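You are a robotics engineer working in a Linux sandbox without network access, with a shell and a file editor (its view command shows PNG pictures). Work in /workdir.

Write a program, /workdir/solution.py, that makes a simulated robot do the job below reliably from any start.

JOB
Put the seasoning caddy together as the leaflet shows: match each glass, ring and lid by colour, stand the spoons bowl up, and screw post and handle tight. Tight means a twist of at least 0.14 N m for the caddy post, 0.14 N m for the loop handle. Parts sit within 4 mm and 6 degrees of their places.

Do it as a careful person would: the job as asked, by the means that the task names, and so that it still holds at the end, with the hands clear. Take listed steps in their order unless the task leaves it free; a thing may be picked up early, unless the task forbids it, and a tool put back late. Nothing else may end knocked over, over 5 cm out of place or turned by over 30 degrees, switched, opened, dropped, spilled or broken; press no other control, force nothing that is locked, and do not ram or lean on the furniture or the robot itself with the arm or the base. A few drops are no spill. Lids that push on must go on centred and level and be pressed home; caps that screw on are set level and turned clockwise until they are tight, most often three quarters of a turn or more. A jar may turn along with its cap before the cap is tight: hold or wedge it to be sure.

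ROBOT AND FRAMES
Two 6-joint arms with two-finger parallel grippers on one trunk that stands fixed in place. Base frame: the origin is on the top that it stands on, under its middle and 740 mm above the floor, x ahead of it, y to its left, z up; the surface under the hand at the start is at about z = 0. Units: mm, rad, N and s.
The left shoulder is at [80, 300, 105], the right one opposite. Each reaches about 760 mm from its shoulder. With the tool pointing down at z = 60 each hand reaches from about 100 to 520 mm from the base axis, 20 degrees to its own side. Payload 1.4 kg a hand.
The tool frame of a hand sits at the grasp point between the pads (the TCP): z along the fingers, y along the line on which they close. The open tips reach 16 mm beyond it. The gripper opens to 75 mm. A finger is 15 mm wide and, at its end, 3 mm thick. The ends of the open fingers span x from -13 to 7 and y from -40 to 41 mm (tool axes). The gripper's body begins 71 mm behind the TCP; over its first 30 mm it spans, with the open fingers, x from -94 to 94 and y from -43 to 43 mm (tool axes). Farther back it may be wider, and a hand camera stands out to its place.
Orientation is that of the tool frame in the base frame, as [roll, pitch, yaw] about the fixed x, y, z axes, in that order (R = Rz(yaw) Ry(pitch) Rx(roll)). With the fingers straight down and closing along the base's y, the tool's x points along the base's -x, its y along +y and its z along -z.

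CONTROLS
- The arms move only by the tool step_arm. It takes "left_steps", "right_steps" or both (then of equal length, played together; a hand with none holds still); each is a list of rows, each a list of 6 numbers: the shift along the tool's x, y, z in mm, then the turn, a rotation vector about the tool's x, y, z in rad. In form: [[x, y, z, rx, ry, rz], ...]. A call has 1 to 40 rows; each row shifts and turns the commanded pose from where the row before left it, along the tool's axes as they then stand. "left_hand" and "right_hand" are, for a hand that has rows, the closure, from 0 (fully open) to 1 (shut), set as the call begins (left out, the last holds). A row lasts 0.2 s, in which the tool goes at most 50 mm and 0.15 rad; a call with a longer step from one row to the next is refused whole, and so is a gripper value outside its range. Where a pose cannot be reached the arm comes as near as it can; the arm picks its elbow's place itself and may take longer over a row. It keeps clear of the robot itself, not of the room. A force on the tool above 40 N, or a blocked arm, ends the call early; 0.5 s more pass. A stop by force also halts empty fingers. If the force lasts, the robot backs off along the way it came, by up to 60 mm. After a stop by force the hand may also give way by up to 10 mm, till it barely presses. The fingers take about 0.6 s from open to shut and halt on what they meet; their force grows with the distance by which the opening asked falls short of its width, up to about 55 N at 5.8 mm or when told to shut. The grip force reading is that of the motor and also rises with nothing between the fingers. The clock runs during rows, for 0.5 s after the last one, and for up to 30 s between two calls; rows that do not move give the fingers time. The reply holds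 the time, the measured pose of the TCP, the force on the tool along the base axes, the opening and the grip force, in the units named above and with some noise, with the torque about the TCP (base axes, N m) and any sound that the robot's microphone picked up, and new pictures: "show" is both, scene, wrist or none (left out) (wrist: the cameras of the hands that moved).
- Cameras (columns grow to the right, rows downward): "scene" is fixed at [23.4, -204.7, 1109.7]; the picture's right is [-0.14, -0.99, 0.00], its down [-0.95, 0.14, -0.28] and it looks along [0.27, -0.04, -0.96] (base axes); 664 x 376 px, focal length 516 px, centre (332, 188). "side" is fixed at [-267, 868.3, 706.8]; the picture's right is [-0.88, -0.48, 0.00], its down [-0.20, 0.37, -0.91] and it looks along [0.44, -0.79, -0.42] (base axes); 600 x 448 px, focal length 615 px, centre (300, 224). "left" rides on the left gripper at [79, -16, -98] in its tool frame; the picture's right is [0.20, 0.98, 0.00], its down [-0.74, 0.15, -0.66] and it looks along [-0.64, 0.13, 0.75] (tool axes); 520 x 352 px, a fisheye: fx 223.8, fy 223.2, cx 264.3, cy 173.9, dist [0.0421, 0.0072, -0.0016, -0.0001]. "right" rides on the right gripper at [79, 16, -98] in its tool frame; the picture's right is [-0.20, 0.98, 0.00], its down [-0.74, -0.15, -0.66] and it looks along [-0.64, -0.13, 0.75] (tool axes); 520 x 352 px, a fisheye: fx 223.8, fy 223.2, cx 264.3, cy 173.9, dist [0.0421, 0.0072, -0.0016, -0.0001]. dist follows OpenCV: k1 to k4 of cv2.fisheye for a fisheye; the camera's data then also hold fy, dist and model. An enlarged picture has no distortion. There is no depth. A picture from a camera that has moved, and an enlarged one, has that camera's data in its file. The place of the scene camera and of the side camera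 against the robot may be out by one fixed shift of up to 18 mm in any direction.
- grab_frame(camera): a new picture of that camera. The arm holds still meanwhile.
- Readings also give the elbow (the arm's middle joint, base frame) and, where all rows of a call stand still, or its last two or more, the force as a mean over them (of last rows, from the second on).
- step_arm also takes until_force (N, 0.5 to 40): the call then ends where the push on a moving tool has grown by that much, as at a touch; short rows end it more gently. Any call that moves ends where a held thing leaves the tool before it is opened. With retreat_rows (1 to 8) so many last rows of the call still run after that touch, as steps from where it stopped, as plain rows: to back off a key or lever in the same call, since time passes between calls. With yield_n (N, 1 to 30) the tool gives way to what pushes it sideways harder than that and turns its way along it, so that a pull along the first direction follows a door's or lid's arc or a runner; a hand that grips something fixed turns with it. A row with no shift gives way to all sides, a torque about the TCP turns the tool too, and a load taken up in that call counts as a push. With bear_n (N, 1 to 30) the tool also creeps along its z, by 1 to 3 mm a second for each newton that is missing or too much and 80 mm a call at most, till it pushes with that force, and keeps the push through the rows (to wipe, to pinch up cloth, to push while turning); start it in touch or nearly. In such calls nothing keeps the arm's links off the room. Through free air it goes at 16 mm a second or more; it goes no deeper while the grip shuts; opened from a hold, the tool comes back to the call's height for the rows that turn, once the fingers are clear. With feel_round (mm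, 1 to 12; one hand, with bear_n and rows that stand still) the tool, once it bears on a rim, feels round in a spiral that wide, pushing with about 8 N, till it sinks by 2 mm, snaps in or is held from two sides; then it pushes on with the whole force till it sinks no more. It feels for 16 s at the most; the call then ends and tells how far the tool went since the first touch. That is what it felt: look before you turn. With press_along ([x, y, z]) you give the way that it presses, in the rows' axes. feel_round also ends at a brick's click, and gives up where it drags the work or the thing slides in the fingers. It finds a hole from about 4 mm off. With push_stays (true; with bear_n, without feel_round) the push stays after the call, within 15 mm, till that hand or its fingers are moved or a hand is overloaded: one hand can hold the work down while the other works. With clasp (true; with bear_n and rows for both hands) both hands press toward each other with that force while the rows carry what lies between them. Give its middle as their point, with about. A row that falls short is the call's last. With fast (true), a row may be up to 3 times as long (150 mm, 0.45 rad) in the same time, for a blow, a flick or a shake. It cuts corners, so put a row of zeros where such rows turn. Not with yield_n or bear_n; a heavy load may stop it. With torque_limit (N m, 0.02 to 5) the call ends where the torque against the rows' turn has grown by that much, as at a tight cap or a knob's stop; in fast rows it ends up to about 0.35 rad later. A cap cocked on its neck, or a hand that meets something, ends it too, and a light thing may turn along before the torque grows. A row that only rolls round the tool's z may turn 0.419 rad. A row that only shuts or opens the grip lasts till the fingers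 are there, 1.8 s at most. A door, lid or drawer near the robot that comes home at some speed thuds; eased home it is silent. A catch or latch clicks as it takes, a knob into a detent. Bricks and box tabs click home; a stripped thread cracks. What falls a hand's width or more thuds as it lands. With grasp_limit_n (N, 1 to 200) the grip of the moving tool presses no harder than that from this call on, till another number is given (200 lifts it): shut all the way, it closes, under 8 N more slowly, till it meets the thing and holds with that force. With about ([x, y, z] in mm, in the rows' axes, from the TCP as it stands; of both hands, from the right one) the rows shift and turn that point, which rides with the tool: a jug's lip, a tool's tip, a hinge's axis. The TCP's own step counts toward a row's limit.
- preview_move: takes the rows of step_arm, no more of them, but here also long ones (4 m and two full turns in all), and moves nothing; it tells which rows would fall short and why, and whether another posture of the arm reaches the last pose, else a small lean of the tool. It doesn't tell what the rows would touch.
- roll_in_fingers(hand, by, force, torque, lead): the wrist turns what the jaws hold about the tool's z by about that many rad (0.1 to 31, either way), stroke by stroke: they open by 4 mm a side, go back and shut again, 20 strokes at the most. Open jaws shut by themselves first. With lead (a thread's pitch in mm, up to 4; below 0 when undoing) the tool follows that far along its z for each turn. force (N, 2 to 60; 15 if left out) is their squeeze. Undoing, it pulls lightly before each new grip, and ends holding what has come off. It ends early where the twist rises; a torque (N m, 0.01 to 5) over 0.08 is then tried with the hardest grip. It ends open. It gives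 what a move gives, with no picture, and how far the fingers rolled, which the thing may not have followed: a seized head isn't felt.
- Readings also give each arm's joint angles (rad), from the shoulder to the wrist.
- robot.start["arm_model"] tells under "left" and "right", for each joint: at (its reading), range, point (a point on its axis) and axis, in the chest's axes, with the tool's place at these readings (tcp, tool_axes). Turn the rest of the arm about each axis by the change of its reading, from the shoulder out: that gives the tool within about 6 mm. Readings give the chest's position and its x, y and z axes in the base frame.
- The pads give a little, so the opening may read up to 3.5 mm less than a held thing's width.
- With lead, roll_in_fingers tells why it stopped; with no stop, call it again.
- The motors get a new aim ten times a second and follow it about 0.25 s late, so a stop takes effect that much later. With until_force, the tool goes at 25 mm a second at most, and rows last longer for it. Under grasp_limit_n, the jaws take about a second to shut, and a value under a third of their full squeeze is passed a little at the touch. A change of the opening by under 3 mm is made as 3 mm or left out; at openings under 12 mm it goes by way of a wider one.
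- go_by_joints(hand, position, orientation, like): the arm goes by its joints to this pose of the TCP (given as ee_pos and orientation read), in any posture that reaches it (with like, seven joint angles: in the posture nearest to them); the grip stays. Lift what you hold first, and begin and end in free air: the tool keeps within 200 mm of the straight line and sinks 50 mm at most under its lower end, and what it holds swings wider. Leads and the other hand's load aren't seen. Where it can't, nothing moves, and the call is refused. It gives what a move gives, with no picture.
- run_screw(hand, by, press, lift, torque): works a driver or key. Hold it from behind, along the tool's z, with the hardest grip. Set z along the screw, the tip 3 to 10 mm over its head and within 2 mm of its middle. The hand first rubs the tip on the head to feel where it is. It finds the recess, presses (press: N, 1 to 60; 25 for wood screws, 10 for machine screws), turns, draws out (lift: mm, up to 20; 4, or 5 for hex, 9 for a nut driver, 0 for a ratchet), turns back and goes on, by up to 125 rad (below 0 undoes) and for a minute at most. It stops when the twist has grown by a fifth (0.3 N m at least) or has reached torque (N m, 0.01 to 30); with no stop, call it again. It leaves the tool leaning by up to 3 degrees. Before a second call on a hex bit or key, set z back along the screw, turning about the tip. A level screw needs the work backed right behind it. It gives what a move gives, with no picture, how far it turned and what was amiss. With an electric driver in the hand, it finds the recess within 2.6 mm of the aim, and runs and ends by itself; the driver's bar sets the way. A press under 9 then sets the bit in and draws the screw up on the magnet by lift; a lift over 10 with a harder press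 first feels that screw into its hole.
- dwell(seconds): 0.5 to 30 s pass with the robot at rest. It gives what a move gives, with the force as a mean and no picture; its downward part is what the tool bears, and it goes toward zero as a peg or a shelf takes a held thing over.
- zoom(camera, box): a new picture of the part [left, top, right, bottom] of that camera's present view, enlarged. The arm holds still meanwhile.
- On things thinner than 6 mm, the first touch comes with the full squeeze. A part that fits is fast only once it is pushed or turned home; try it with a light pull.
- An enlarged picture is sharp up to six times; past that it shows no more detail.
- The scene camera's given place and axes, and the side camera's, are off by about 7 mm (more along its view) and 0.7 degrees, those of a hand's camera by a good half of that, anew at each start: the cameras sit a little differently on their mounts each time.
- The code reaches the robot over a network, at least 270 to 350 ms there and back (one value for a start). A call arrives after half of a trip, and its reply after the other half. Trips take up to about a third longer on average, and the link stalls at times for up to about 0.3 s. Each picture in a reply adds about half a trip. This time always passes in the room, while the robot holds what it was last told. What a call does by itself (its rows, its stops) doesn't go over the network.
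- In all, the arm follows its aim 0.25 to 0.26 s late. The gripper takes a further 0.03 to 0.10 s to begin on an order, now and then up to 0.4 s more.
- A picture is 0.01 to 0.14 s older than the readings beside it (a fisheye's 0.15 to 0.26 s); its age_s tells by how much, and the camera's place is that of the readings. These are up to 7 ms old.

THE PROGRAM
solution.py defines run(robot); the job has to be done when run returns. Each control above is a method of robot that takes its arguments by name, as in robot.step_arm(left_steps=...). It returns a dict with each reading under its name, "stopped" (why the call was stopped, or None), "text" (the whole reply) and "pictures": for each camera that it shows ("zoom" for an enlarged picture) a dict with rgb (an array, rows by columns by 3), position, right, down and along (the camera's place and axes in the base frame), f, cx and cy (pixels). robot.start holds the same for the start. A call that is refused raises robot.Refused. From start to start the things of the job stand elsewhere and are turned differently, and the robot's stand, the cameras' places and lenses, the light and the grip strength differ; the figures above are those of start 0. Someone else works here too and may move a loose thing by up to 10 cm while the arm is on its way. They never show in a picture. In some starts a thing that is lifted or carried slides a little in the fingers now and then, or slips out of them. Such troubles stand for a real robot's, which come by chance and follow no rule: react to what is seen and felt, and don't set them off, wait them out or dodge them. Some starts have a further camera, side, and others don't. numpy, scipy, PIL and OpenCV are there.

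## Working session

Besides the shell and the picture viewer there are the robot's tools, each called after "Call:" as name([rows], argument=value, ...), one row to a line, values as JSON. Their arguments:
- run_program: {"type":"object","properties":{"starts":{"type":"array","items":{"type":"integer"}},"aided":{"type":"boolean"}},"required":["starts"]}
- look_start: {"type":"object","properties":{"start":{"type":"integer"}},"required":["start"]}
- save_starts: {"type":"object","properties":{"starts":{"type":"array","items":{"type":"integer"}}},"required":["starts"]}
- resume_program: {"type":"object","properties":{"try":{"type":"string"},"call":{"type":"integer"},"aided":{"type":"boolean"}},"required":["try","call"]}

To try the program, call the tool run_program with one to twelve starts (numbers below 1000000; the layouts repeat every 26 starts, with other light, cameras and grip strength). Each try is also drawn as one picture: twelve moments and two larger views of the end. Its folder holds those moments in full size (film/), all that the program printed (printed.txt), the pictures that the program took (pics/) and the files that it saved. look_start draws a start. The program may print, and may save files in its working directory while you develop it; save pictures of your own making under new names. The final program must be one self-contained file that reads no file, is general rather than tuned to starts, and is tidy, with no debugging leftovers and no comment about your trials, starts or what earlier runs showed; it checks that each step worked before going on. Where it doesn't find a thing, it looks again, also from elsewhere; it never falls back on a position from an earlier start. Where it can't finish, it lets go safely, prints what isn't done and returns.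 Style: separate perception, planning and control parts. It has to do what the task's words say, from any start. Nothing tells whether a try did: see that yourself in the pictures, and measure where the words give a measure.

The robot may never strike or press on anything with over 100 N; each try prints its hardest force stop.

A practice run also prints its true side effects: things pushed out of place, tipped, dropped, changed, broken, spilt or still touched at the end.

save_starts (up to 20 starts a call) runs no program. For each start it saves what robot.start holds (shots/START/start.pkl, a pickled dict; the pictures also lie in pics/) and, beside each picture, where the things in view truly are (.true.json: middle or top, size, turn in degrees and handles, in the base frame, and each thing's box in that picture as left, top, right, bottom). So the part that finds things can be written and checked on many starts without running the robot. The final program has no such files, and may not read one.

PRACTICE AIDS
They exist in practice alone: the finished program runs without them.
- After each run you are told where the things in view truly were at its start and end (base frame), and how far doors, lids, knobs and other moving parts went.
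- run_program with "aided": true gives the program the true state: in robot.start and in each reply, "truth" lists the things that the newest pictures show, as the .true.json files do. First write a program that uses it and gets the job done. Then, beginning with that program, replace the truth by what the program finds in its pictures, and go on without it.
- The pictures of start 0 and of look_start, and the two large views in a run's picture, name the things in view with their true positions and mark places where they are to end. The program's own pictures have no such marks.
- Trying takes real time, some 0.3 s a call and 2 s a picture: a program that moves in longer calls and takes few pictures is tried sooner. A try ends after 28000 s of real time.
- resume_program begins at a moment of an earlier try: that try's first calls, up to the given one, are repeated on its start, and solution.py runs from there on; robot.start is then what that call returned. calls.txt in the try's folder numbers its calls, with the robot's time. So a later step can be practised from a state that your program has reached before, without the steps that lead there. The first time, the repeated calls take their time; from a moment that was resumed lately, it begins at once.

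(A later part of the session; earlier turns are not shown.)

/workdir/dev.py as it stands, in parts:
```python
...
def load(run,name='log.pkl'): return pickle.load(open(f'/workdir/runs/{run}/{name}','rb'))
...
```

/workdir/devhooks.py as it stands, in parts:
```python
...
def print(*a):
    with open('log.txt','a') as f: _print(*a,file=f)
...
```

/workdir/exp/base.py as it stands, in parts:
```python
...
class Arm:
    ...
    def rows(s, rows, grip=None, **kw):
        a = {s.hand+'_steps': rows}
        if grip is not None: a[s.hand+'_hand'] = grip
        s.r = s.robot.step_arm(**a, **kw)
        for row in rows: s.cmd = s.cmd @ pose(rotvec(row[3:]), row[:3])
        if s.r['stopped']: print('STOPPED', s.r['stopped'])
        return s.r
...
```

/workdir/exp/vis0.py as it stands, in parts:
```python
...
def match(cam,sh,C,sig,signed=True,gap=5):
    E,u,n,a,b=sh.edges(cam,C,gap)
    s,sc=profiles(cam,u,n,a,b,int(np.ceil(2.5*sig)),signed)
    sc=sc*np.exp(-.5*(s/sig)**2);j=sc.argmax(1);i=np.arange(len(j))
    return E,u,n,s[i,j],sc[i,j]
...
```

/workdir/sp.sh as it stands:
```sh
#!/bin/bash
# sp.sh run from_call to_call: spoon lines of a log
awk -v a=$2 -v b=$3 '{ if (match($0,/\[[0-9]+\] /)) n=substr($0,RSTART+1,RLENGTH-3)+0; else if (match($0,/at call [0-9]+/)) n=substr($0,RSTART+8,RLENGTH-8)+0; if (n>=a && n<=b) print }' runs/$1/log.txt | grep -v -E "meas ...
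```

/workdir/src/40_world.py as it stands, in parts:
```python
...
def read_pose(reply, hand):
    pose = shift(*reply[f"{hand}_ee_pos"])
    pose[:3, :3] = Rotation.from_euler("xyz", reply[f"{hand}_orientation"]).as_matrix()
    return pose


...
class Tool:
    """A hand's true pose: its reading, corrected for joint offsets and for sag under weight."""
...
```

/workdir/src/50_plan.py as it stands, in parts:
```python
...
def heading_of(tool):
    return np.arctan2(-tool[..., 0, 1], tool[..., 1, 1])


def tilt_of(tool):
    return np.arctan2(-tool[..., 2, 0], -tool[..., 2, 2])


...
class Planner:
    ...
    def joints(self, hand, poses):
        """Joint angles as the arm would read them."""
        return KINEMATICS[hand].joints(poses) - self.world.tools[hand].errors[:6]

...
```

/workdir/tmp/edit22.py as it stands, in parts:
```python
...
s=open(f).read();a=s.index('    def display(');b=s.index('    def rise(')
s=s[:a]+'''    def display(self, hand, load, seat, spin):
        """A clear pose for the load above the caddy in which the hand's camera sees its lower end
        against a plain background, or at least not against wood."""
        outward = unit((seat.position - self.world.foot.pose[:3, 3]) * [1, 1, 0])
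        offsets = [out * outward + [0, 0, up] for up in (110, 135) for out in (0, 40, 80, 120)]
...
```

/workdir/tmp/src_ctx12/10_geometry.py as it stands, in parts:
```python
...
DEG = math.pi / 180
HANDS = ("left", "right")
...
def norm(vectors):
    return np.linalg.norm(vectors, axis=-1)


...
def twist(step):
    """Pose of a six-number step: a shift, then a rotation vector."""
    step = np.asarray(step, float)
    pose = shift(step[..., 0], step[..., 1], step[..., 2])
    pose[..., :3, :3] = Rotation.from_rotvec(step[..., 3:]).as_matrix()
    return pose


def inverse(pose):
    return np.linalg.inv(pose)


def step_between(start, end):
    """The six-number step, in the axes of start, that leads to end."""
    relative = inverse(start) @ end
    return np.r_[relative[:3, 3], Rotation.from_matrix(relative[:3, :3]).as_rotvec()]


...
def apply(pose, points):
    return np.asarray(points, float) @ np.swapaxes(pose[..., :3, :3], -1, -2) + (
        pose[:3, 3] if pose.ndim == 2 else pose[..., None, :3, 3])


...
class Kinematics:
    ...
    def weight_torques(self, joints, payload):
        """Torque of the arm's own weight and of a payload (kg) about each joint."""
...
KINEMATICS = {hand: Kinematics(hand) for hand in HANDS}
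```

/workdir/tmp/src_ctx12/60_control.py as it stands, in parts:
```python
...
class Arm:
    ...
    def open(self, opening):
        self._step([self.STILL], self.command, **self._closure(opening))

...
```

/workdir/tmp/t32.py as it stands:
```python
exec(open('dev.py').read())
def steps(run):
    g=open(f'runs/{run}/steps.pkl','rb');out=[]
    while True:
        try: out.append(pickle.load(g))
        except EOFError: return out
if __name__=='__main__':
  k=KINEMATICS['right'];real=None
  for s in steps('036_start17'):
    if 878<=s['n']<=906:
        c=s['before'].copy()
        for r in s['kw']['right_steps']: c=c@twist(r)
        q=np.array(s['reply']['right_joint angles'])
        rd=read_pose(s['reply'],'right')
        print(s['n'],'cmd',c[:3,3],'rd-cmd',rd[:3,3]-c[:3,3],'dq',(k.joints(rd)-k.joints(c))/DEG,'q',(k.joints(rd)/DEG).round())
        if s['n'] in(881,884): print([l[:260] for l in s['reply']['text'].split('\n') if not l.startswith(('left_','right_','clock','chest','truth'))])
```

```bash
cd /workdir; cat > tmp/t33.py <<'EOF'
exec(open('tmp/t32.py').read().split("if __name__")[0])
C={c['n']:c for c in load('036_start17','cases.pkl') if c['cam']=='right'}
S={s['n']:s for s in steps('036_start17')}
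for n in (882,885,888,891,901,904,907):
    c=C[n];rd=read_pose(S[n-1]['reply'],'right');P=c['poses']
    sp=P['spoon 2'];seat=apply(P['ring frame'],(0,-64,4))
    tool=c['camera']@inverse(c['mount'])
    print(n,'pic-reply',c['reading'][:3,3]-rd[:3,3],'tool-reading',tool[:3,3]-c['reading'][:3,3],'spoon',sp[:3,3],'seat',seat,'local',(inverse(tool)@sp)[:3,3])
EOF
python3 tmp/t33.py; grep -n -A32 "^class Tool" src/40_world.py; grep -n -B1 -A8 "def position" src/50_plan.py
```

```text
882 pic-reply [-1.84 -0.32  0.93] tool-reading [ 3.74 -7.73 -6.76] spoon [315.94 -50.78  63.  ] seat [317.36 -52.12  20.27] local [50.72  0.2  39.04]
885 pic-reply [-2.01 -0.19  1.15] tool-reading [ 3.64 -7.78 -6.99] spoon [314.77 -52.8   60.09] seat [317.37 -52.07  20.27] local [50.72  0.2  39.04]
888 pic-reply [-1.68 -0.6   1.19] tool-reading [ 3.86 -7.87 -6.8 ] spoon [315.9  -52.5   60.73] seat [316.64 -51.5   20.28] local [50.72  0.2  39.05]
891 pic-reply [-1.84 -0.49  1.04] tool-reading [ 3.46 -7.59 -6.88] spoon [313.71 -52.21  58.1 ] seat [316.76 -51.68  20.28] local [50.72  0.2  39.04]
901 pic-reply [-1.32 -0.5   1.08] tool-reading [ 3.27 -6.73 -6.92] spoon [314.56 -51.31  59.06] seat [317.36 -51.38  20.26] local [52.05  0.17 36.15]
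904 pic-reply [-1.37 -0.63  1.05] tool-reading [ 3.18 -6.65 -6.93] spoon [314.66 -51.7   57.66] seat [317.36 -51.37  20.26] local [52.05  0.17 36.15]
907 pic-reply [-1.69 -0.35  1.  ] tool-reading [ 5.18 -8.48 -6.36] spoon [318.51 -53.27  61.6 ] seat [328.87 -33.01  20.15] local [52.05  0.17 36.15]
56:class Tool:
57-    """A hand's true pose: its reading, corrected for joint offsets and for sag under weight."""
58-
59-    OFFSET_SPREAD = np.array([1.5, 1.8, 2.0, 1.8, 1.5, 1.5]) * DEG
60-    SAG_SPREAD = np.array([0.01, 0.2, 0.35, 0.7, 0.6, 0.6]) * DEG
61-
62-    def __init__(self, hand, reading):
63-        self.kinematics, self.reading = KINEMATICS[hand], reading
64-        self.errors, self.payload, self.slot = np.zeros(12), 0.0, None
65-        self.joints_at_last_look = self.kinematics.joints(reading)
66-
67-    def _deviation(self, joints):
68-        return self.errors[:6] + self.errors[6:] * self.kinematics.weight_torques(joints, self.payload)
69-
70-    @property
71-    def pose(self):
72-        joints = self.kinematics.joints(self.reading)
73-        return self.kinematics.tool(joints + self._deviation(joints))
74-
75-    def reading_for(self, pose):
76-        """What the arm reads when the tool truly is at this pose."""
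77-        joints = self.kinematics.joints(pose)
78-        return self.kinematics.tool(joints - self._deviation(joints - self._deviation(joints)))
79-
80-    def sensitivity(self, size):
81-        joints = self.kinematics.joints(self.reading)
82-        points, directions, tool = self.kinematics.axes(joints + self._deviation(joints))
83-        jacobian = np.c_[np.cross(directions, tool[:3, 3] - points) @ tool[:3, :3],
84-                         directions @ tool[:3, :3]].T
85-        matrix = np.zeros((6, size))
86-        matrix[:, self.slot] = np.c_[
87-            jacobian, jacobian * self.kinematics.weight_torques(joints, self.payload)]
88-        return matrix
122-    @property
123:    def position(self):
124-        return np.array(self.place, float) if self.base is None else apply(self.base.pose, self.place)
125-
126-    def pose(self, spin=0.0, height=0.0):
127-        """The part's pose on the seat, turned and raised; without an attitude it is upright."""
128-        rest = np.eye(4) if self.attitude is None else self.attitude
129-        return shift(*self.position + [0, 0, height]) @ turn("z", spin) @ rest
130-
131-    @property
```

```bash
cd /workdir; cat > tmp/t34.py <<'EOF'
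exec(open('tmp/t32.py').read().split("if __name__")[0])
for run in sys.argv[1:]:
  C={c['n']:c for c in load(run,'cases.pkl') if c['cam'] in HANDS}
  S={s['n']:s for s in steps(run)};rows=[]
  for n,c in C.items():
    if n-1 in S and S[n-1]['hand']==c['cam'] and len(S[n-1]['kw'].get(c['cam']+'_steps',[]))==9:
        rd=read_pose(S[n-1]['reply'],c['cam']);d=step_between(rd,c['reading'])
        rows.append((c['cam'],n,heading_of(rd)/DEG,tilt_of(rd)/DEG,c['reading'][:3,3]-rd[:3,3],d[:3],d[3:]/DEG))
  print(run)
  for r in rows[::max(1,len(rows)//16)]: print(r[0],r[1],'h%.0f t%.0f'%r[2:4],'base',r[4],'tool',r[5],'rot',r[6])
EOF
python3 tmp/t34.py 036_start17 036_start15; grep -n -A8 -E "^def (read_pose|picture_pose)" src/*.py; cat runs/036_start17/pics/565_zoom.json
```

```text
036_start17
left 32 h-30 t15 base [ 0.04  0.29 -0.2 ] tool [0.16 0.26 0.18] rot [-0.02  0.07  0.06]
right 198 h104 t32 base [-2.1  -0.52  0.65] tool [-0.31  2.18 -0.54] rot [ 0.13 -0.1  -0.  ]
right 262 h-24 t21 base [ 0.33 -0.4   0.73] tool [-0.69 -0.21 -0.53] rot [0.05 0.03 0.01]
left 355 h21 t24 base [ 0.46 -0.51 -0.11] tool [-0.19 -0.64  0.16] rot [ 0.02 -0.01  0.07]
right 550 h67 t30 base [-1.59 -0.04  0.57] tool [ 0.3   1.48 -0.77] rot [ 0.03 -0.1   0.04]
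right 584 h93 t31 base [-1.87 -0.51  0.82] tool [-0.05  1.9  -0.89] rot [ 0.13 -0.1   0.05]
right 616 h93 t31 base [-1.67 -0.9   0.98] tool [ 0.24  1.74 -1.21] rot [ 0.08 -0.13  0.03]
right 641 h92 t31 base [-1.8  -0.26  0.79] tool [-0.22  1.83 -0.73] rot [ 0.07 -0.11 -0.03]
right 673 h92 t31 base [-1.92 -0.41  0.7 ] tool [-0.02  1.96 -0.72] rot [ 0.11 -0.1   0.02]
right 700 h92 t31 base [-1.82 -0.6   0.65] tool [ 0.15  1.85 -0.78] rot [ 0.12 -0.09 -0.01]
right 732 h92 t30 base [-2.08 -0.34  0.64] tool [-0.05  2.11 -0.62] rot [ 0.06 -0.12  0.01]
right 757 h91 t30 base [-1.87 -0.35  0.75] tool [-0.09  1.9  -0.76] rot [ 0.03 -0.09 -0.01]
right 789 h91 t31 base [-1.98 -0.27  0.81] tool [-0.17  2.01 -0.75] rot [ 0.04  0.   -0.04]
right 843 h-75 t30 base [ 0.33 -1.72  0.35] tool [-1.69 -0.1   0.58] rot [ 0.06  0.1  -0.02]
right 885 h59 t63 base [-2.01 -0.19  1.15] tool [-0.41  1.69 -1.54] rot [ 0.1   0.03 -0.03]
right 910 h60 t65 base [-1.79 -0.56  1.06] tool [-0.32  1.32 -1.67] rot [ 0.18 -0.05  0.05]
right 949 h61 t91 base [-1.86 -0.98  0.91] tool [-0.87  1.21 -1.74] rot [ 0.14 -0.05 -0.01]
036_start15
left 25 h-30 t16 base [-0.56  0.3   0.42] tool [ 0.49 -0.03 -0.58] rot [ 0.04  0.05 -0.06]
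left 50 h-51 t21 base [0.03 0.56 0.27] tool [ 0.29  0.37 -0.41] rot [ 0.02  0.03 -0.04]
left 164 h-66 t32 base [-0.08  0.75  0.03] tool [ 0.58  0.24 -0.41] rot [0.04 0.03 0.01]
right 200 h103 t24 base [-1.85 -2.04 -0.08] tool [ 1.48  2.27 -0.51] rot [ 0.04  0.16 -0.03]
right 249 h50 t19 base [-1.35 -0.56  0.12] tool [ 1.19  0.66 -0.54] rot [0.04 0.09 0.03]
left 285 h-57 t52 base [ 0.47  0.68 -0.22] tool [ 0.33  0.78 -0.14] rot [ 0.04  0.04 -0.01]
left 353 h-167 t-17 base [1.05 0.37 0.43] tool [ 1.18 -0.1  -0.09] rot [-0.04  0.16 -0.01]
left 362 h-167 t-17 base [0.9  0.33 0.68] tool [ 1.1  -0.09 -0.39] rot [-0.12  0.16  0.01]
left 390 h-18 t17 base [ 0.02  0.36 -0.17] tool [0.14 0.35 0.13] rot [ 0.12 -0.   -0.02]
left 413 h3 t26 base [-0.08  0.17  0.12] tool [ 0.01  0.18 -0.14] rot [ 0.11  0.06 -0.07]
right 571 h-84 t30 base [ 0.95 -1.85  0.15] tool [-1.76  0.74  0.84] rot [-0.02  0.06  0.02]
right 602 h69 t28 base [-1.93 -0.74  0.17] tool [ 1.15  1.53 -0.8 ] rot [0.11 0.06 0.01]
right 624 h-84 t30 base [ 1.57 -1.3   0.46] tool [-1.51  1.41  0.29] rot [-0.1  -0.    0.07]
right 655 h88 t28 base [-1.89 -1.32 -0.14] tool [ 1.29  1.84 -0.52] rot [0.06 0.11 0.02]
right 682 h87 t30 base [-1.91 -1.73  0.07] tool [ 1.55  1.82 -0.96] rot [0.05 0.1  0.01]
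right 707 h68 t24 base [-1.83 -1.03  0.  ] tool [ 1.51  1.3  -0.66] rot [ 0.09  0.11 -0.06]
src/40_world.py:19:def read_pose(reply, hand):
src/40_world.py-20-    pose = shift(*reply[f"{hand}_ee_pos"])
src/40_world.py-21-    pose[:3, :3] = Rotation.from_euler("xyz", reply[f"{hand}_orientation"]).as_matrix()
src/40_world.py-22-    return pose
src/40_world.py-23-
src/40_world.py-24-
src/40_world.py:25:def picture_pose(picture):
src/40_world.py-26-    pose = shift(*picture["position"])
src/40_world.py-27-    axes = np.array([picture["right"], picture["down"], picture["along"]], float).T
src/40_world.py-28-    pose[:3, :3] = Rotation.from_matrix(axes).as_matrix()
src/40_world.py-29-    return pose
src/40_world.py-30-
src/40_world.py-31-
src/40_world.py-32-class Body:
src/40_world.py-33-    """Anything with an uncertain pose relative to a parent (None: the base frame)."""
```

```bash
cd /workdir; cat > tmp/t35.py <<'EOF'
exec(open('tmp/t32.py').read().split("if __name__")[0])
for run in sys.argv[1:]:
  C={c['n']:c for c in load(run,'cases.pkl') if c['cam'] in HANDS}
  S={s['n']:s for s in steps(run)}
  for h in HANDS:
    A=[];B=[];rot=[];ns=[];Rs=[]
    for n,c in C.items():
      if c['cam']==h and n-1 in S and S[n-1]['hand']==h:
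        rd=read_pose(S[n-1]['reply'],h);A.append(np.c_[np.eye(3),rd[:3,:3]]);B.append(c['reading'][:3,3]-rd[:3,3]);ns.append(n)
        rot.append(step_between(rd,c['reading'])[3:]/DEG);Rs.append(np.c_[np.eye(3),rd[:3,:3].T])
    A=np.array(A);B=np.array(B);x=np.linalg.lstsq(A.reshape(-1,6),B.ravel(),rcond=None)[0];r=norm(B-A@x)
    Rs=np.array(Rs);rot=np.array(rot);y=np.linalg.lstsq(Rs.reshape(-1,6),rot.ravel(),rcond=None)[0];rr=norm(rot-Rs@y)
    print(run[4:],h,len(r),'e',x[:3],'raw',np.percentile(norm(B),[50,90,100]),'res',np.percentile(r,[50,90,99,100]),'rot base',y[3:],'raw',np.percentile(norm(rot),[50,100]),'res',np.percentile(rr,[50,90,100]))
EOF
python3 tmp/t35.py 036_start17 036_start15 036_start13 036_start24 036_start66 036_start19; grep -n "mounts" src/*.py devhooks.py
```

```text
start17 left 74 e [0.29 0.14 0.33] raw [0.43 0.75 1.59] res [0.26 0.41 0.78 0.96] rot base [ 0.09  0.03 -0.07] raw [0.15 0.25] res [0.06 0.09 0.14]
start17 right 221 e [-0.93 -1.18 -0.01] raw [2.02 2.34 2.6 ] res [0.26 0.48 0.92 1.16] rot base [ 0.08  0.03 -0.07] raw [0.11 0.28] res [0.05 0.1  0.22]
start15 left 103 e [0.32 0.13 0.26] raw [0.69 1.12 2.01] res [0.3  0.77 1.35 1.43] rot base [-0.05 -0.04 -0.08] raw [0.1  0.35] res [0.06 0.11 0.33]
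start15 right 104 e [-0.22 -1.69  0.01] raw [2.02 2.6  3.19] res [0.32 0.59 1.13 1.29] rot base [-0.06 -0.06 -0.17] raw [0.13 0.35] res [0.06 0.1  0.32]
start13 left 70 e [-0.16  0.05  0.22] raw [0.47 0.65 1.17] res [0.28 0.49 0.85 0.92] rot base [ 0.13 -0.02  0.03] raw [0.17 0.31] res [0.05 0.1  0.17]
start13 right 116 e [ 0.15  1.23 -0.02] raw [1.37 1.96 2.52] res [0.36 0.74 1.11 1.17] rot base [ 0.14 -0.01  0.02] raw [0.16 0.29] res [0.06 0.1  0.32]
start24 left 81 e [0.21 0.33 0.7 ] raw [0.47 0.71 0.83] res [0.26 0.49 0.56 0.63] rot base [-0.02  0.   -0.05] raw [0.08 0.2 ] res [0.06 0.09 0.12]
start24 right 96 e [ 0.44 -1.64 -0.21] raw [1.45 2.31 2.62] res [0.29 0.47 0.65 0.68] rot base [-0.02  0.    0.02] raw [0.1  0.18] res [0.06 0.1  0.13]
start66 left 70 e [-0.24  0.38  0.27] raw [0.56 1.02 1.08] res [0.24 0.42 0.84 0.9 ] rot base [0.09 0.02 0.05] raw [0.1  0.22] res [0.06 0.1  0.15]
start66 right 102 e [ 1.78 -0.14  0.09] raw [1.93 2.49 2.91] res [0.28 0.48 1.07 1.29] rot base [0.09 0.02 0.07] raw [0.1  0.23] res [0.06 0.09 0.2 ]
start19 left 63 e [ 0.08 -0.11  0.31] raw [0.4  0.63 1.01] res [0.26 0.39 0.75 0.83] rot base [0.07 0.06 0.02] raw [0.1  0.19] res [0.06 0.09 0.12]
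start19 right 110 e [-1.21  0.37 -0.06] raw [1.39 1.92 2.7 ] res [0.27 0.56 0.95 1.11] rot base [0.08 0.06 0.01] raw [0.1  0.27] res [0.06 0.1  0.18]
src/40_world.py:248:        self.tools, self.cameras, self.mounts, self.lenses, self.tones = {}, {}, {}, {}, {}
src/40_world.py:260:            self.mounts[name] = inverse(tool.reading) @ picture_pose(picture)
src/40_world.py:261:            self.cameras[name] = self.estimate.add(Body(name, None, tool, self.mounts[name]),
src/40_world.py:294:            tool.reading = picture_pose(picture) @ inverse(self.mounts[name])
```

```bash
cd /workdir; cat > tmp/t36.py <<'EOF'
import os;os.environ['OMP_NUM_THREADS']=os.environ['OPENBLAS_NUM_THREADS']='1'
exec(open('tmp/t32.py').read().split("if __name__")[0])
from scipy.optimize import least_squares
alias={'red glass':'chilli','white glass':'sugar','yellow glass':'fish','green glass':'vinegar'}
for run in sys.argv[1:]:
  cases=load(run,'cases.pkl');S={s['n']:s for s in steps(run)}
  for h in HANDS:
    k=KINEMATICS[h];D=[];seen=set()
    for c in cases:
      n=c['n'];name=c['name']
      if c['cam']!=h or not c['ok'] or c['q']<.7 or n-1 not in S or S[n-1]['hand']!=h or S[n-1]['payload']>0.03 or 'lid' not in name and 'glass' not in name and name!='foot': continue
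      half=40 if name=='foot' else 38 if 'glass' in name else 14.5
      ts=[t for t in c['truth'] if alias.get(name,name) in t['name']]
      if not ts or ts[0]['tilt']>3: continue
      D.append((k.joints(read_pose(S[n-1]['reply'],h)),k.joints(c['reading']),apply(c['pose'],[0,0,half]),np.array(ts[0]['centre']),c['mount']))
    out=[]
    for col in (0,1):
      Q=np.array([d[col] for d in D]);p=np.array([d[2] for d in D]);T=np.array([d[3] for d in D]);M=D[-1][4];W=k.weight_torques(Q,0.)
      def res(x):
        cam=k.tool(Q+x[:6]*Tool.OFFSET_SPREAD+x[6:12]*Tool.SAG_SPREAD*W)@M@twist(x[12:18]*[3,3,3,.006,.006,.006])
        return np.r_[((cam[:,:3,:3]@p[...,None])[...,0]+cam[:,:3,3]-T).ravel(),.5*x]
      r=least_squares(res,np.zeros(18),loss='soft_l1');e=r.fun[:-18].reshape(-1,3);out.append('rms %s med %.2f'%(np.sqrt((e**2).mean(0)),np.median(norm(e))))
    print(run[4:],h,len(D),'reply',out[0],'| picture',out[1])
EOF
python3 tmp/t36.py 036_start17 036_start15 036_start13 036_start24 036_start66 036_start19
```

```text
Traceback (most recent call last):
  File "/workdir/tmp/t36.py", line 18, in <module>
    Q=np.array([d[col] for d in D]);p=np.array([d[2] for d in D]);T=np.array([d[3] for d in D]);M=D[-1][4];W=k.weight_torques(Q,0.)
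                                                                                                             ~~~~~~~~~~~~~~~~^^^^^^
  File "/workdir/src/10_geometry.py", line 188, in weight_torques
    centres = np.array([points[1:3].mean(0), points[2:4].mean(0), points[3], points[4],
                        apply(tool, [-35, 0, -100]), tool[:3, 3]])
ValueError: setting an array element with a sequence. The requested array has an inhomogeneous shape after 1 dimensions. The detected shape was (6,) + inhomogeneous part.
```

```bash
cd /workdir; sed -i 's/W=k.weight_torques(Q,0.)/W=np.array([k.weight_torques(q,0.) for q in Q])/' tmp/t36.py; python3 tmp/t36.py 036_start17 036_start15 036_start13 036_start24 036_start66 036_start19; W=170 ./sp.sh 036_start15 345 372 | grep -v -E "(foot|ring frame)" | head -40
```

```text
start17 left 51 reply rms [0.54 0.54 0.4 ] med 0.60 | picture rms [0.54 0.57 0.38] med 0.64
start17 right 540 reply rms [0.85 0.84 0.69] med 1.02 | picture rms [0.87 0.95 0.72] med 0.96
start15 left 101 reply rms [0.87 1.27 0.6 ] med 0.97 | picture rms [0.87 1.24 0.56] med 1.00
start15 right 219 reply rms [0.89 1.26 0.77] med 1.14 | picture rms [0.89 1.17 0.75] med 1.10
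start13 left 50 reply rms [1.24 1.81 0.92] med 0.77 | picture rms [1.21 1.8  0.9 ] med 0.88
start13 right 211 reply rms [2.16 1.98 1.02] med 1.62 | picture rms [2.41 1.77 1.02] med 1.57
start24 left 55 reply rms [0.73 0.86 0.74] med 0.70 | picture rms [0.73 0.86 0.72] med 0.64
start24 right 171 reply rms [1.26 1.95 0.69] med 1.63 | picture rms [1.31 1.87 0.68] med 1.60
start66 left 53 reply rms [1.01 0.57 0.89] med 0.74 | picture rms [1.07 0.6  0.89] med 0.83
start66 right 185 reply rms [1.04 1.11 0.85] med 1.09 | picture rms [1.03 1.33 0.87] med 1.12
start19 left 37 reply rms [0.54 0.56 0.53] med 0.66 | picture rms [0.54 0.55 0.51] med 0.69
start19 right 218 reply rms [1.   0.71 0.88] med 1.04 | picture rms [0.94 0.77 0.87] med 0.94
 [345] left yellow glass: q 0.46 0.00 d [-0. 0. 0.1] [0. -0. -0.] m0 slant 0.4 T[261 -21 54] y-131 t0 err[3.1 5.4 0.3]
Trouble: the yellow lid stops 7 mm short of its place.
 [350] left yellow glass: q 0.70 d [0.1 -0. 0.4] [0.3 0. -0.] m2 slant 0.5 T[261 -21 54] y-131 t0 err[3.2 5.3 0.3]
 [353] left yellow glass: hid q 0.00 d [0. 0. -0.] [-0. 0. 0.] m0 slant 0.5 T[261 -21 54] y-131 t0 err[3.2 5.3 0.3]
 [356] left yellow glass: hid q 0.00 d [0. -0. -0.] [-0. -0. 0.] m0 slant 0.5 T[261 -21 54] y-131 t0 err[3.1 5.3 0.3]
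 [359] left yellow glass: hid q 0.00 d [-0. 0. -0.] [-0. 0. -0.] m0 slant 0.5 T[261 -21 54] y-131 t0 err[3.2 5.3 0.3]
 [362] left yellow glass: hid q 0.00 d [-0. 0. 0.] [-0. -0. -0.] m0 slant 0.5 T[261 -21 54] y-131 t0 err[3.2 5.3 0.3]
 [364] left yellow glass: q 0.37 0.00 d [-0.1 0.2 0.3] [-0.1 -0.1 -0.1] m1 slant 0.5 T[261 -21 54] y-130 t0 err[1.9 5. 0.3]
WIGGLE 2.5
 [367] left yellow glass: q 0.47 0.00 d [0. 0.1 -0.2] [-0.1 0. -0.] m0 slant 0.5 T[261 -21 54] y-130 t0 err[2.1 5.2 0.3]
WIGGLE 4.5
 [370] left yellow glass: q 0.44 0.00 d [-0.1 -0. 0.2] [0.1 -0.1 -0.] m1 slant 0.5 T[261 -22 54] y-130 t0 err[2.1 6.1 0.3]
Trouble: the yellow lid stops 7 mm short of its place.
```

```bash
cd /workdir; awk '/checkpoint [0-9]+ yellow lid/,/checkpoint 10/' runs/036_start15/log.txt | grep -E "pick|yellow lid|offset|WIGGLE|width|Trouble" | sed -E 's/ +/ /g; s/measure //; s/\[ /[/g' | cut -c1-140 | head -64; echo; awk '/checkpoint [0-9]+ green lid/,/Trouble/' runs/036_start17/log.txt | grep -E "pick|green lid|offset|WIGGLE|width|Trouble" | sed -E 's/ +/ /g; s/measure //; s/\[ /[/g' | cut -c1-140 | tail -14
```

```text
== checkpoint 9 yellow lid at call 320, clock 767.8, real 1543
pick yellow lid left [0 0 22] 19 69 -20 10.6
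 [325] left yellow lid: ok q 1.00 d [-6.8 -0.6 1.4] [-0.2 0.5 -0. ] m12 slant 0.0 T[165 314 15] y-124 t0 err[-8.5 3. -0.5]
 [327] left yellow lid: ok q 1.00 d [0.6 0.2 0.5] [-0. 0.2 0. ] m1 slant 0.0 T[165 314 15] y-124 t0 err[-7.9 3.1 -0.5]
width 17.6 28.0
 [331] left yellow lid: ok q 1.00 d [-0.3 0.3 -0. ] [0.1 0.5 -0.2] m1 slant 0.8 T[163 313 58] y-124 t0 err[-6.7 3.2 0.1]
 [334] left yellow lid: ok q 1.00 d [0. 0. -0.1] [-0.1 0.1 -0. ] m0 slant 0.1 T[243 -33 134] y-4 t1 err[2.4 3.5 -0.3]
offset [-18.91 -14.23 33.93] slant 0.1 force [0.6, -1.8, 0.1]
 [337] left yellow lid: ok q 1.00 d [-0.1 0. -0.1] [0.2 -0.1 0. ] m0 slant 0.5 T[263 -19 113] y-4 t1 err[2.4 4. 0.3]
offset [0.82 0.2 13.53] slant 0.5 force [-0.8, -0.7, 0.3]
 [339] left yellow lid: ok q 0.95 d [0.1 0.1 -0.2] [-0.4 0.2 0. ] m0 slant 1.8 T[268 -20 107] y-4 t2 err[2. 4.6 -0.7]
offset [5.91 -0.23 6.55] slant 1.8 force [0.9, -0.4, -0.3]
WIGGLE 2.5
 [342] left yellow lid: ok q 0.99 d [-0.1 0.3 -0.2] [-0.2 -0.2 0.1] m2 slant 3.1 T[268 -21 106] y-4 t3 err[3.1 4. 0.3]
offset [7.49 -1.67 6.57] slant 3.1 force [-0.2, -0.2, 0.5]
WIGGLE 4.5
 [345] left yellow lid: ok q 0.98 d [1.3 0.4 0.3] [-2.9 0.9 0.1] m7 slant 7.4 T[270 -22 107] y-4 t8 err[2.8 4.1 -0.6]
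offset [10.32 -2.37 6.75] slant 7.4 force [0.4, -1.0, 1.8]
Trouble: the yellow lid stops 7 mm short of its place.
 [350] left yellow lid: ok q 1.00 d [0.1 0.1 0.2] [-0.5 0. 0. ] m0 slant 2.9 T[250 -32 134] y-4 t4 err[3.1 4.2 0.3]
offset [-10.62 -12.27 34.59] slant 2.9 force [-0.1, -0.8, 0.8]
 [353] left yellow lid: ok q 0.96 d [0. 0. 0.2] [-0.5 0. 0. ] m0 slant 0.8 T[263 -20 113] y-4 t1 err[2.6 3.8 -0.4]
offset [1.43 -0.6 12.83] slant 0.8 force [0.7, 0.4, -0.4]
 [356] left yellow lid: ok q 0.91 d [0.1 0. 0.1] [-0.4 0.1 0. ] m0 slant 0.4 T[263 -19 111] y-4 t1 err[2.6 4.2 -0.1]
offset [1.32 0.92 11.12] slant 0.4 force [-0.4, 0.9, -0.5]
 [359] left yellow lid: ok q 0.94 d [0. -0. 0.1] [-0.1 -0.1 0. ] m0 slant 0.2 T[264 -20 111] y-4 t1 err[2.3 4. -0. ]
offset [1.93 -0.33 11.24] slant 0.2 force [0.7, -0.6, 0.0]
 [362] left yellow lid: ok q 0.92 d [0. 0. 0.] [-0.2 0.1 -0. ] m0 slant 0.3 T[263 -19 111] y-4 t1 err[2.7 4.1 -0.3]
offset [1.38 0.83 10.98] slant 0.3 force [0.9, 0.5, -0.9]
 [364] left yellow lid: ok q 0.99 d [1. 0.2 -0. ] [-1.9 0.7 -0. ] m3 slant 4.5 T[270 -20 106] y-3 t5 err[1.6 3.3 -0.1]
offset [9.54 -0.74 6.2 ] slant 4.5 force [0.6, 0.1, 1.6]
WIGGLE 2.5
 [367] left yellow lid: ok q 0.94 d [0. 0.2 0.1] [-0.3 -0.2 0.1] m1 slant 4.0 T[269 -22 106] y-4 t5 err[1.9 3.7 0.3]
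offset [8.53 -2.72 6.54] slant 4.0 force [0.2, -0.4, 0.0]
WIGGLE 4.5
 [370] left yellow lid: ok q 0.95 d [0. 0.1 0.2] [-0.2 -0.1 0. ] m0 slant 4.1 T[270 -23 106] y-3 t5 err[2. 4.2 0.3]
offset [9.61 -3.2 6.56] slant 4.1 force [-0.5, -0.4, -0.1]
Trouble: the yellow lid stops 7 mm short of its place.
 [376] left yellow lid: ok q 1.00 d [-0. -0. 0.1] [-0.2 -0.1 0. ] m0 slant 3.6 T[326 190 49] y126 t5 err[-5.1 7.5 -1.8]
offset [11.8 -2.67 32.77] slant 3.6 force [0.0, -0.8, 0.6]
 [379] left yellow lid: ok q 1.00 d [0. 0. 0.1] [-0.1 0. 0. ] m0 slant 0.6 T[318 193 21] y127 t2 err[-5.1 6.7 -1.7]
offset [3.02 -0.38 4.82] slant 0.6 force [1.0, -1.0, 0.0]
 [381] left yellow lid: ok q 0.99 d [0. 0. 0.1] [-0.1 0. 0. ] m0 slant 0.6 T[317 193 16] y127 t2 err[-5.8 6.3 -2. ]
offset [1.38 -0.73 -0.55] slant 0.6 force [-0.6, 0.5, -0.5]
 [384] left yellow lid: ok q 0.99 d [-2.4 1.4 0.1] [-2.2 -0.2 0. ] m5 slant 1.1 T[317 193 15] y127 t0 err[-5.9 6.1 -2.1]
offset [0.86 -0.84 -1.61] slant 1.1 force [0.4, -0.1, -0.1]
pick yellow lid left [0 0 22] 19 -22 15 5.5
 [387] left yellow lid: ok q 0.99 d [2. 0. 0.7] [0.5 -0.1 0. ] m3 slant 1.0 T[317 193 15] y127 t0 err[-6.4 6.2 -1.9]
 [390] left yellow lid: ok q 1.00 d [0.6 -0.7 -0.7] [0. 0. 0.] m1 slant 1.0 T[317 193 15] y127 t0 err[-6.1 5.7 -2.2]
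width 17.6 28.6
 [394] left yellow lid: ok q 0.98 d [0.6 -0.3 -0.6] [0. -0.2 -0.1] m1 slant 1.8 T[314 195 55] y127 t1 err[-4.9 5.3 -1.9]
 [396] left yellow lid: ok q 0.97 d [0.1 -0.1 -0.2] [-0.1 -0.1 -0. ] m0 slant 0.3 T[252 -31 134] y102 t1 err[1.7 4.8 0.2]
offset [-8.04 -9.72 34.41] slant 0.3 force [1.0, -0.6, 0.4]
 [399] left yellow lid: ok q 0.97 d [0.1 -0. -0.1] [-0.1 0. 0. ] m0 slant 0.2 T[259 -19 110] y102 t1 err[1.2 4.5 -0.1]
offset [-1.48 1.88 10.16] slant 0.2 force [-1.3, 1.5, -1.1]
 [402] left yellow lid: ok q 0.96 d [0. 0. 0.] [-0. 0. 0.] m0 slant 0.2 T[259 -21 109] y101 t1 err[1.9 4.4 -0.4]
offset [-0.79 -0.37 8.81] slant 0.2 force [1.0, -0.8, -0.4]
 [404] left yellow lid: ok q 0.91 d [-0.1 0.1 0. ] [-0.4 0. -0. ] m0 slant 0.5 T[261 -22 100] y102 t1 err[1.5 4.2 -0.2]
offset [0.89 -1.72 0.06] slant 0.5 force [0.3, 0.1, -0.5]
 [407] left yellow lid: ok q 0.96 d [-0.1 -1.1 0.1] [1.2 -0.3 -0. ] m5 slant 1.1 T[261 -22 100] y102 t0 err[0.4 5.3 0.1]
offset [-0.18 -0.8 0.27] slant 1.1 force [0.0, 1.9, -1.0]

offset [-1.74 1.65 11.87] slant 0.3 force [0.0, -0.1, -1.0]
 [276] right green lid: ok q 0.95 d [-0. 0.1 0. ] [0. -0.3 0. ] m0 slant 0.2 T[276 51 111] y-25 t1 err[2.8 -7.7 0.5]
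offset [-1.25 0.84 11.59] slant 0.2 force [-1.0, -0.7, 0.8]
 [278] right green lid: ok q 0.98 d [-0.1 0. 0.1] [0.1 -0.2 0. ] m0 slant 0.2 T[275 50 113] y-25 t1 err[3.1 -7.4 -0.4]
offset [-2.01 0.37 12.73] slant 0.2 force [0.8, 1.8, 1.9]
 [280] right green lid: ok q 0.97 d [-0.1 -0. 0.1] [0.1 -0.1 0. ] m0 slant 1.1 T[276 51 107] y-25 t1 err[2.2 -7.3 0.2]
offset [-1.88 1.73 7.37] slant 1.1 force [0.0, 0.0, 0.8]
WIGGLE 2.5
 [283] right green lid: ok q 0.85 d [-0.7 -0.2 0.1] [1.5 1.7 0.2] m16 slant 1.5 T[276 55 107] y-25 t2 err[3.2 -7. -0.6]
offset [-1.22 6.08 6.55] slant 1.5 force [0.0, 0.7, 1.5]
WIGGLE 4.5
 [286] right green lid: ok q 0.87 d [-0.6 -0.6 0.4] [1.2 1.3 0.2] m5 slant 2.5 T[276 56 107] y-25 t2 err[2.8 -7.5 -0. ]
offset [-1.38 7.06 7.13] slant 2.5 force [-0.5, 0.0, 0.1]
Trouble: the green lid stops 7 mm short of its place.
```

```bash
cd /workdir; grep -E "\[(904|907|910)\]" runs/036_start17/log.txt | sed -E 's/ +/ /g; s/measure //; s/\[ /[/g' | cut -c1-130; grep -n "DISTURBANCES =" -A2 src/40_world.py; sed -n 165,247p src/40_world.py; cat exp/drop.py | head -40
```

```text
 [904] right red lid: hid q 0.00 d [-0. -0. 0.] [0. -0. -0.] m0 slant 0.5 T[346 56 100] y-14 t0 err[0.7 -7.7 -0.9]
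 [904] right white lid: ok q 0.65 0.47 d [-0.1 -0.6 -0. ] [-0.1 0. -0.5] m0 slant 0.4 T[349 -10 100] y-73 t0 err[-0.9 -8.1 -0.5]
 [904] right green lid: ok q 0.88 d [0.3 -0.1 0.2] [0.1 0. -0. ] m2 slant 0.4 T[281 52 100] y-20 t0 err[0.6 -6.8 -0. ]
 [904] right yellow lid: ok q 0.58 0.52 d [-0.3 -0.1 -0.1] [0.1 -0. -0. ] m2 slant 0.4 T[284 -15 100] y176 t0 err[-1.1 -6.2 -0. ]
 [904] right ring frame: ok q 0.76 d [0. -0. -0.] [0.1 -0.1 0.3] m3 slant 0.5 T[316 20 42] y-86 t0 err[-1. -7.4 0.2]
 [904] right foot: ok q 0.73 d [0.4 0.4 -0.3] [-0. 0.1 0.2] m2 slant 0.5 T[315 20 40] y-111 t0 err[0.2 -7.4 0.2]
 [907] right red lid: hid q 0.00 d [0. 0. -0.] [-0. 0. 0.] m0 slant 0.5 T[346 56 100] y-14 t0 err[0.7 -7.7 -0.9]
 [907] right white lid: ok q 0.42 0.58 d [-10.9 23.1 2. ] [-0. 0.3 14.8] m16 slant 0.7 T[349 -10 100] y-73 t0 err[-4.6 15. -0.3]
 [907] right green lid: hid q 0.00 d [-0. -0. -0.] [-0. -0. 0.] m0 slant 0.4 T[281 52 100] y-20 t0 err[-16.2 -3. 0.1]
 [907] right yellow lid: ok q 0.49 0.47 d [4. -1.2 -2.6] [-0.1 -0.4 4. ] m7 slant 0.5 T[284 -15 100] y176 t0 err[2.7 -0.6 -0. ]
 [907] right ring frame: NO q 0.34 d [-4.4 -5.1 -0. ] [0.3 0. 2.8] m29 slant 0.5 T[316 20 42] y-86 t0 err[-9.6 6.9 0.3]
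 [907] right foot: NO q 0.00 d [-0.6 0.4 -0. ] [0. 0. 0.3] m0 slant 0.5 T[315 20 40] y-111 t0 err[-8.4 6.9 0.3]
 [910] right red lid: hid q 0.00 d [-0. -0. 0.] [-0. -0. -0.] m0 slant 0.5 T[346 56 100] y-14 t0 err[-20.8 14.6 -0.7]
 [910] right white lid: ok q 0.54 0.54 d [0.8 -0.7 -0.3] [-0.1 0.1 -0.5] m1 slant 0.8 T[350 -9 101] y-78 t2 err[-4.2 17. 0.9]
 [910] right green lid: NO q 0.00 0.03 d [1.2 0.5 1.4] [0.7 -0. -0.7] m3 slant 0.5 T[281 52 100] y-20 t0 err[-16. -4. 0.1]
 [910] right yellow lid: ok q 0.69 d [-1. -0.8 0.6] [-0.1 -0.2 -0.5] m12 slant 0.5 T[284 -15 100] y176 t0 err[-0.1 0.2 -0. ]
 [910] right ring frame: NO q 0.13 d [2.5 -1.6 0.5] [0.2 0.3 -3.8] m13 slant 0.5 T[316 20 42] y-86 t0 err[-11.5 7.2 0.3]
 [910] right foot: NO q 0.00 d [-0. -0. 0.] [0. 0. -0.] m0 slant 0.5 T[315 20 40] y-111 t0 err[-10.2 7.4 0.3]
244:    DISTURBANCES = ((0.0, 0.0), (1.5, -4.0), (6.0, -8.0))
245-
246-    def __init__(self, robot):
ON_TABLE = spread(1.0, 0.0, 0.0, 1.5 * DEG)
IN_HOLE = spread(0.3, 0.3, 0.6 * DEG, 2 * DEG)


class Thing(Body):
    """A thing of the job. yaw_range spans the turns about z in which it is sought (0: it is
    round), quality and colour are the least shares of its edges and of its colours that count as
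    seeing it, and lying is its slant when it has fallen over.

    found tells that it has a place, sure that nothing speaks against that place, dropped that it
    may have fallen, and play how it can shift on its parent when it is disturbed. ruled_out are
    places where a close look did not show it, and home is its holder and its pose on that."""

    def __init__(self, name, shape, yaw_range=0.0, mass=0.0, quality=0.45, lying=None, colour=0.2):
        super().__init__(name, shape)
        self.yaw_range, self.mass, self.lying = yaw_range, mass, lying
        self.quality, self.colour = quality, colour
        self.found = self.sure = self.dropped = False
        self.play, self.ruled_out, self.home = ON_TABLE, [], None

    @property
    def held(self):
        return isinstance(self.parent, Tool)

    @property
    def dangling(self):
        """Whether it is a spoon in a hand, which swivels between the pads at a light touch."""
        return self.held and self.shape is SPOON

    @property
    def middle(self):
        return apply(self.pose, self.shape.centre)

    def chain(self):
        """This thing and all things that it rests on."""
        return [self] + (self.parent.chain() if isinstance(self.parent, Thing) else [])

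    def slanted(self, slant):
        """Its pose on the table at this slant, with its middle over the origin."""
        pose = turn("x", slant) @ shift(*-self.shape.centre)
        return shift(z=-apply(pose, self.shape.points)[:, 2].min()) @ pose

    def both_ways(self, pose):
        """A pose and, if the thing lies in it, the same with its ends swapped."""
        middle = shift(*apply(pose, self.shape.centre))
        return [pose, middle @ turn("z", math.pi) @ inverse(middle) @ pose][:1 + is_lying(pose)]

    def rest_poses(self):
        """The ways in which it may be found on the table, each in all its turns."""
        yaws = np.arange(-self.yaw_range / 2, self.yaw_range / 2 + 1e-3, 10 * DEG)
        yield turn("z", yaw_of(self.pose) + yaws)
        if self.lying and self.dropped:
            yield turn("z", np.arange(36) * 10 * DEG) @ self.slanted(self.lying)

    def landing(self, pose, supports):
        """A pose brought to the height of what is beneath, and the covariance that is left
        where this is uneven."""
        points = apply(pose, self.shape.points)
        heights = ground_heights(supports, points)
        lowest = points[:, 2].min() if is_lying(pose) else pose[2, 3]
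        pose = shift(z=heights.mean() - lowest) @ pose if supports else pose
        uneven = min(heights.std(), 12.0) + 0.7 * is_lying(pose)
        return pose, resting(self, pose, 0.3 * uneven, uneven, 1.2 * uneven / self.shape.radius, 0.0)

    def candidates(self, view, camera, area, supports):
        """Poses worth trying, each with the covariance of its resting there: back on its holder,
        and wherever within an area the colours suit it."""
        if self.home:
            holder, local = self.home
            yield holder.pose @ local, spread(0.5, 0.5, 2.5 * DEG, 10 * DEG * bool(self.yaw_range))
        for rests in self.rest_poses():
            for place in itertools.islice(colour_candidates(view, camera, self.shape, rests, area, supports), 4):
                yield from (self.landing(way, supports) for way in self.both_ways(place))


class World:
    """Looks with the cameras and keeps the estimate of where everything is."""

    WORK_AREA = ((30, 640), (-760, 580))
    DISTURBANCES = ((0.0, 0.0), (1.5, -4.0), (6.0, -8.0))

    def __init__(self, robot):
        self.robot, self.estimate = robot, Estimate()
DROP={'ring frame':.75,'glass':.6,'lid':.6,'spoon':.5,'post':.75,'handle':.75};UPTO=99;ATTEMPTS=7
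Job.screw=lambda job,step:None
def install_drops(job):
    rng=np.random.default_rng(int(abs(job.world.foot.pose[0,3])*100)%9973)
    left={t.name:sum(p for k,p in DROP.items() if k in t.name)>rng.random() for t in job.world.things}
    follow=Arm.follow
    def hooked(arm,poses,speed=150.,**kw):
        p=arm.load
        if p is not None and speed==100 and not kw and left.get(p.name,0)>0 and not RESUME and len(poses)>8:
            left[p.name]-=1;k=int(1+(len(poses)-7)*rng.random()**2)
            follow(arm,poses[:k+1],speed);arm.load=None
            arm._drive(arm._timed(poses[k:k+4],speed,True),**arm._closure(min(75,arm.opening+14)));arm.open(0.);arm.load=p
            print('DROPPED',p.name,'at',apply(p.pose,p.shape.centre),k,len(poses));checkpoint('dropped '+p.name)
            raise Trouble('dropped on purpose')
        return follow(arm,poses,speed,**kw)
    Arm.follow=hooked
def run(robot):
    job=dev_begin(robot)
    try:
        try:
            if not RESUME: job.begin()
            install_drops(job);failed=0
            for k,step in enumerate(job.steps):
                if k<=UPTO and not step.done and (step.seat.base is job.world.foot or any(s.done and s.part is step.seat.base for s in job.steps)):
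                    checkpoint(f'{k} {step.part.name}')
                    if RESUME and any(a.load is not None for a in job.arms.values()): job.recover(step)
                    try: job.perform(step)
                    except Trouble as t:
                        print('FAILED',t);failed+=1
                        for arm in job.arms.values(): job.stand_down(arm)
                        step.part.sure=True
            if UPTO>=15 and not failed:
                checkpoint('review');job.review()
                for step in job.steps:
                    if not step.done: print('REVIEW FAILED',step.part.name);job.perform(step)
        except Trouble: print(traceback.format_exc())
        for arm in job.arms.values(): job.stand_down(arm)
        checkpoint('end')
    except Exception: print(traceback.format_exc())
    finally: dev_end()
```

```bash
cd /workdir; cat > tmp/t37.py <<'EOF'
import re,glob,math
for f in sorted(glob.glob('runs/03[016]_*/log.txt')+glob.glob('runs/02[6-9]_*/log.txt')):
    for l in open(f):
        m=re.match(r'\s+\[(\d+)\] measure (\w+) (.*): ok q ([\d.]+) ([\d.]+) d \[([^\]]*)\].*?(T\[.*)?$',l)
        if m:
            a,b=float(m[4]),float(m[5]);d=math.hypot(*map(float,m[6].split()))
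            if b>a+.05 and d>5 and b<a+.05+min(.01*d,.2): print(f[5:16],m[1],m[2],m[3],a,b,'jump %.0f'%d,re.sub(' +',' ',m[7] or '')[-28:])
EOF
python3 tmp/t37.py | tail -40; grep -h -E "measure .*: ok q [0-9.]+ [0-9.]+ d" runs/036*/log.txt | wc -l; awk '/checkpoint [0-9]+ green lid/,/pick/' runs/036_start24/log.txt | head -3;  grep -E "green lid|Trouble" runs/036_start24/log.txt | sed -E 's/ +/ /g; s/measure //; s/\[ /[/g' | cut -c1-150 | head -14
```

```text
026_start11 204 scene yellow glass 0.43 0.49 jump 5 ] y-86 t0 err[ 5.8 -4.6 0.1]
026_start4/ 203 right spoon 4 0.43 0.61 jump 14 45 t30 err[ 23.8 -34.8 -7.1]
026_start4/ 215 right spoon 4 0.39 0.46 jump 7 43 t26 err[ 21.6 -29.4 -6.3]
028_start29 660 right spoon 2 0.74 0.84 jump 6 3] y56 t4 err[ 0.8 4.9 -1.2]
029_start27 277 left yellow glass 0.43 0.49 jump 6 38] y34 t0 err[15.1 7.8 4. ]
029_start27 654 right spoon 4 0.75 0.81 jump 5 9] y-16 t3 err[24.9 9. -2.9]
029_start31 706 right spoon 1 0.62 0.72 jump 8 ] y-26 t0 err[ 6.5 8.6 -8.5]
029_start32 594 left loop handle 0.3 0.43 jump 16 ] y128 t79 err[-4. -4.1 0.4]
029_start32 753 right spoon 1 0.64 0.72 jump 10 17] y77 t1 err[-8. -5.8 3.2]
029_start32 844 right spoon 3 0.57 0.74 jump 33 -45 t4 err[127.2 66.2 -59.8]
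029_start32 896 right spoon 3 0.34 0.56 jump 37 38 t6 err[142.7 -57.8 -73.7]
029_start32 919 right spoon 3 0.42 0.53 jump 20  y-38 t6 err[-6.3 -0.2 26.5]
029_start35 549 right spoon rack 0.58 0.83 jump 25 
029_start35 619 right spoon 3 0.7 0.79 jump 10 6] y34 t2 err[-6.7 1.5 -0.5]
029_start35 627 right spoon 3 0.72 0.78 jump 5 8] y33 t3 err[-5.7 1.3 -1.2]
030_start28 501 right spoon 4 0.74 0.83 jump 13 23] y0 t2 err[11.1 -5.2 1.1]
030_start28 631 right spoon 2 0.76 0.84 jump 9 0] y61 t1 err[ 9. -4.3 -1.2]
030_start28 646 right spoon 2 0.65 0.72 jump 7 7] y61 t1 err[ 9.4 -6.5 3.2]
030_start30 753 right spoon 2 0.48 0.54 jump 17 ] y51 t3 err[ 7.5 -3.4 21.4]
030_start30 773 right spoon 2 0.57 0.77 jump 21 ] y57 t6 err[ 8.8 -2.5 -0.2]
030_start33 16 left spoon rack 0.48 0.61 jump 31 
030_start33 24 right ring frame 0.7 0.77 jump 22 ] y-87 t0 err[ 9.6 -17. 0. ]
030_start36 676 right spoon 4 0.68 0.76 jump 9  y-41 t0 err[ 8.5 10.7 -0.1]
030_start36 777 right spoon 2 0.64 0.75 jump 9 ] y95 t90 err[ 6.2 3.2 -0.1]
030_start36 794 right foot 0.69 0.75 jump 6 0] y-77 t0 err[-2.2 9.6 0. ]
036_start13 644 right white lid 0.58 0.71 jump 9 00] y11 t0 err[-7.7 9. -0.8]
036_start17 907 right white lid 0.42 0.58 jump 26 ] y-73 t0 err[-4.6 15. -0.3]
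036_start17 922 right yellow lid 0.56 0.64 jump 5 ] y177 t0 err[ 3.1 -2.1 3.3]
036_start17 975 right yellow lid 0.55 0.65 jump 5 177 t0 err[ -0.8 -10.3 -0.2]
324
== checkpoint 7 green lid at call 273, clock 632.2, real 1219
pick green lid left [ 0  0 22] 19 -118 50 8.9
 [11] search scene green lid: ok q 1.00 c [0.97] a [0.95] d [-1.4 0.5 1.7] [0. 0. -0.] m0 slant 0.0 T[173 -283 15] y-90 t0 err[-6.5 9.9 -0.5]
== checkpoint 7 green lid at call 273, clock 632.2, real 1219
pick green lid left [0 0 22] 19 -118 50 8.9
 [279] left green lid: ok q 0.90 d [-0.1 -1.5 1. ] [0.1 0.2 0. ] m2 slant 0.0 T[173 -283 15] y-90 t0 err[11.5 -0.4 -0.5]
 [282] left green lid: NO q 0.40 0.33 d [1.2 -0.2 -0.3] [0.1 0.2 0.1] m3 slant 0.0 T[173 -283 15] y-90 t0 err[11.5 -0.4 -0.5]
Trouble: the green lid is not seen where it should be.
 [293] search scene green lid: ok q 1.00 c [0.97] a [0.95] d [-1.8 -0.3 0.4] [0. -0. -0.] m0 slant 0.0 T[173 -283 15] y-90 t0 err[11.2 0.2 -0.5]
pick green lid left [0 0 22] 19 -108 50 13.5
 [297] left green lid: ok q 0.95 d [-0. -1.3 0.8] [0. 0.2 0. ] m2 slant 0.0 T[173 -283 15] y-90 t0 err[11.4 -0.4 -0.5]
 [300] left green lid: NO q 0.42 0.44 d [1.3 0.7 -0.9] [-0. 0.3 0. ] m1 slant 0.0 T[173 -283 15] y-90 t0 err[11.4 -0.4 -0.5]
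Trouble: the green lid is not seen where it should be.
 [311] search scene green lid: ok q 1.00 c [0.97] a [0.95] d [-1.7 -0.4 0.6] [0. -0. 0.] m0 slant 0.0 T[173 -283 15] y-90 t0 err[11.3 0. -0.5]
 [315] search left green lid: ok q 0.94 c [0.94] a [0.94] d [-0.1 -0.2 1.4] [0.1 0.3 0. ] m2 slant 0.0 T[173 -283 15] y-90 t0 err[14.5 0.9 -0.5]
 [317] left green lid: ok q 0.78 d [-0.6 1. -1.9] [0.3 0.2 0.1] m2 slant 0.0 T[173 -283 15] y-90 t0 err[14.5 0.9 -0.5]
```

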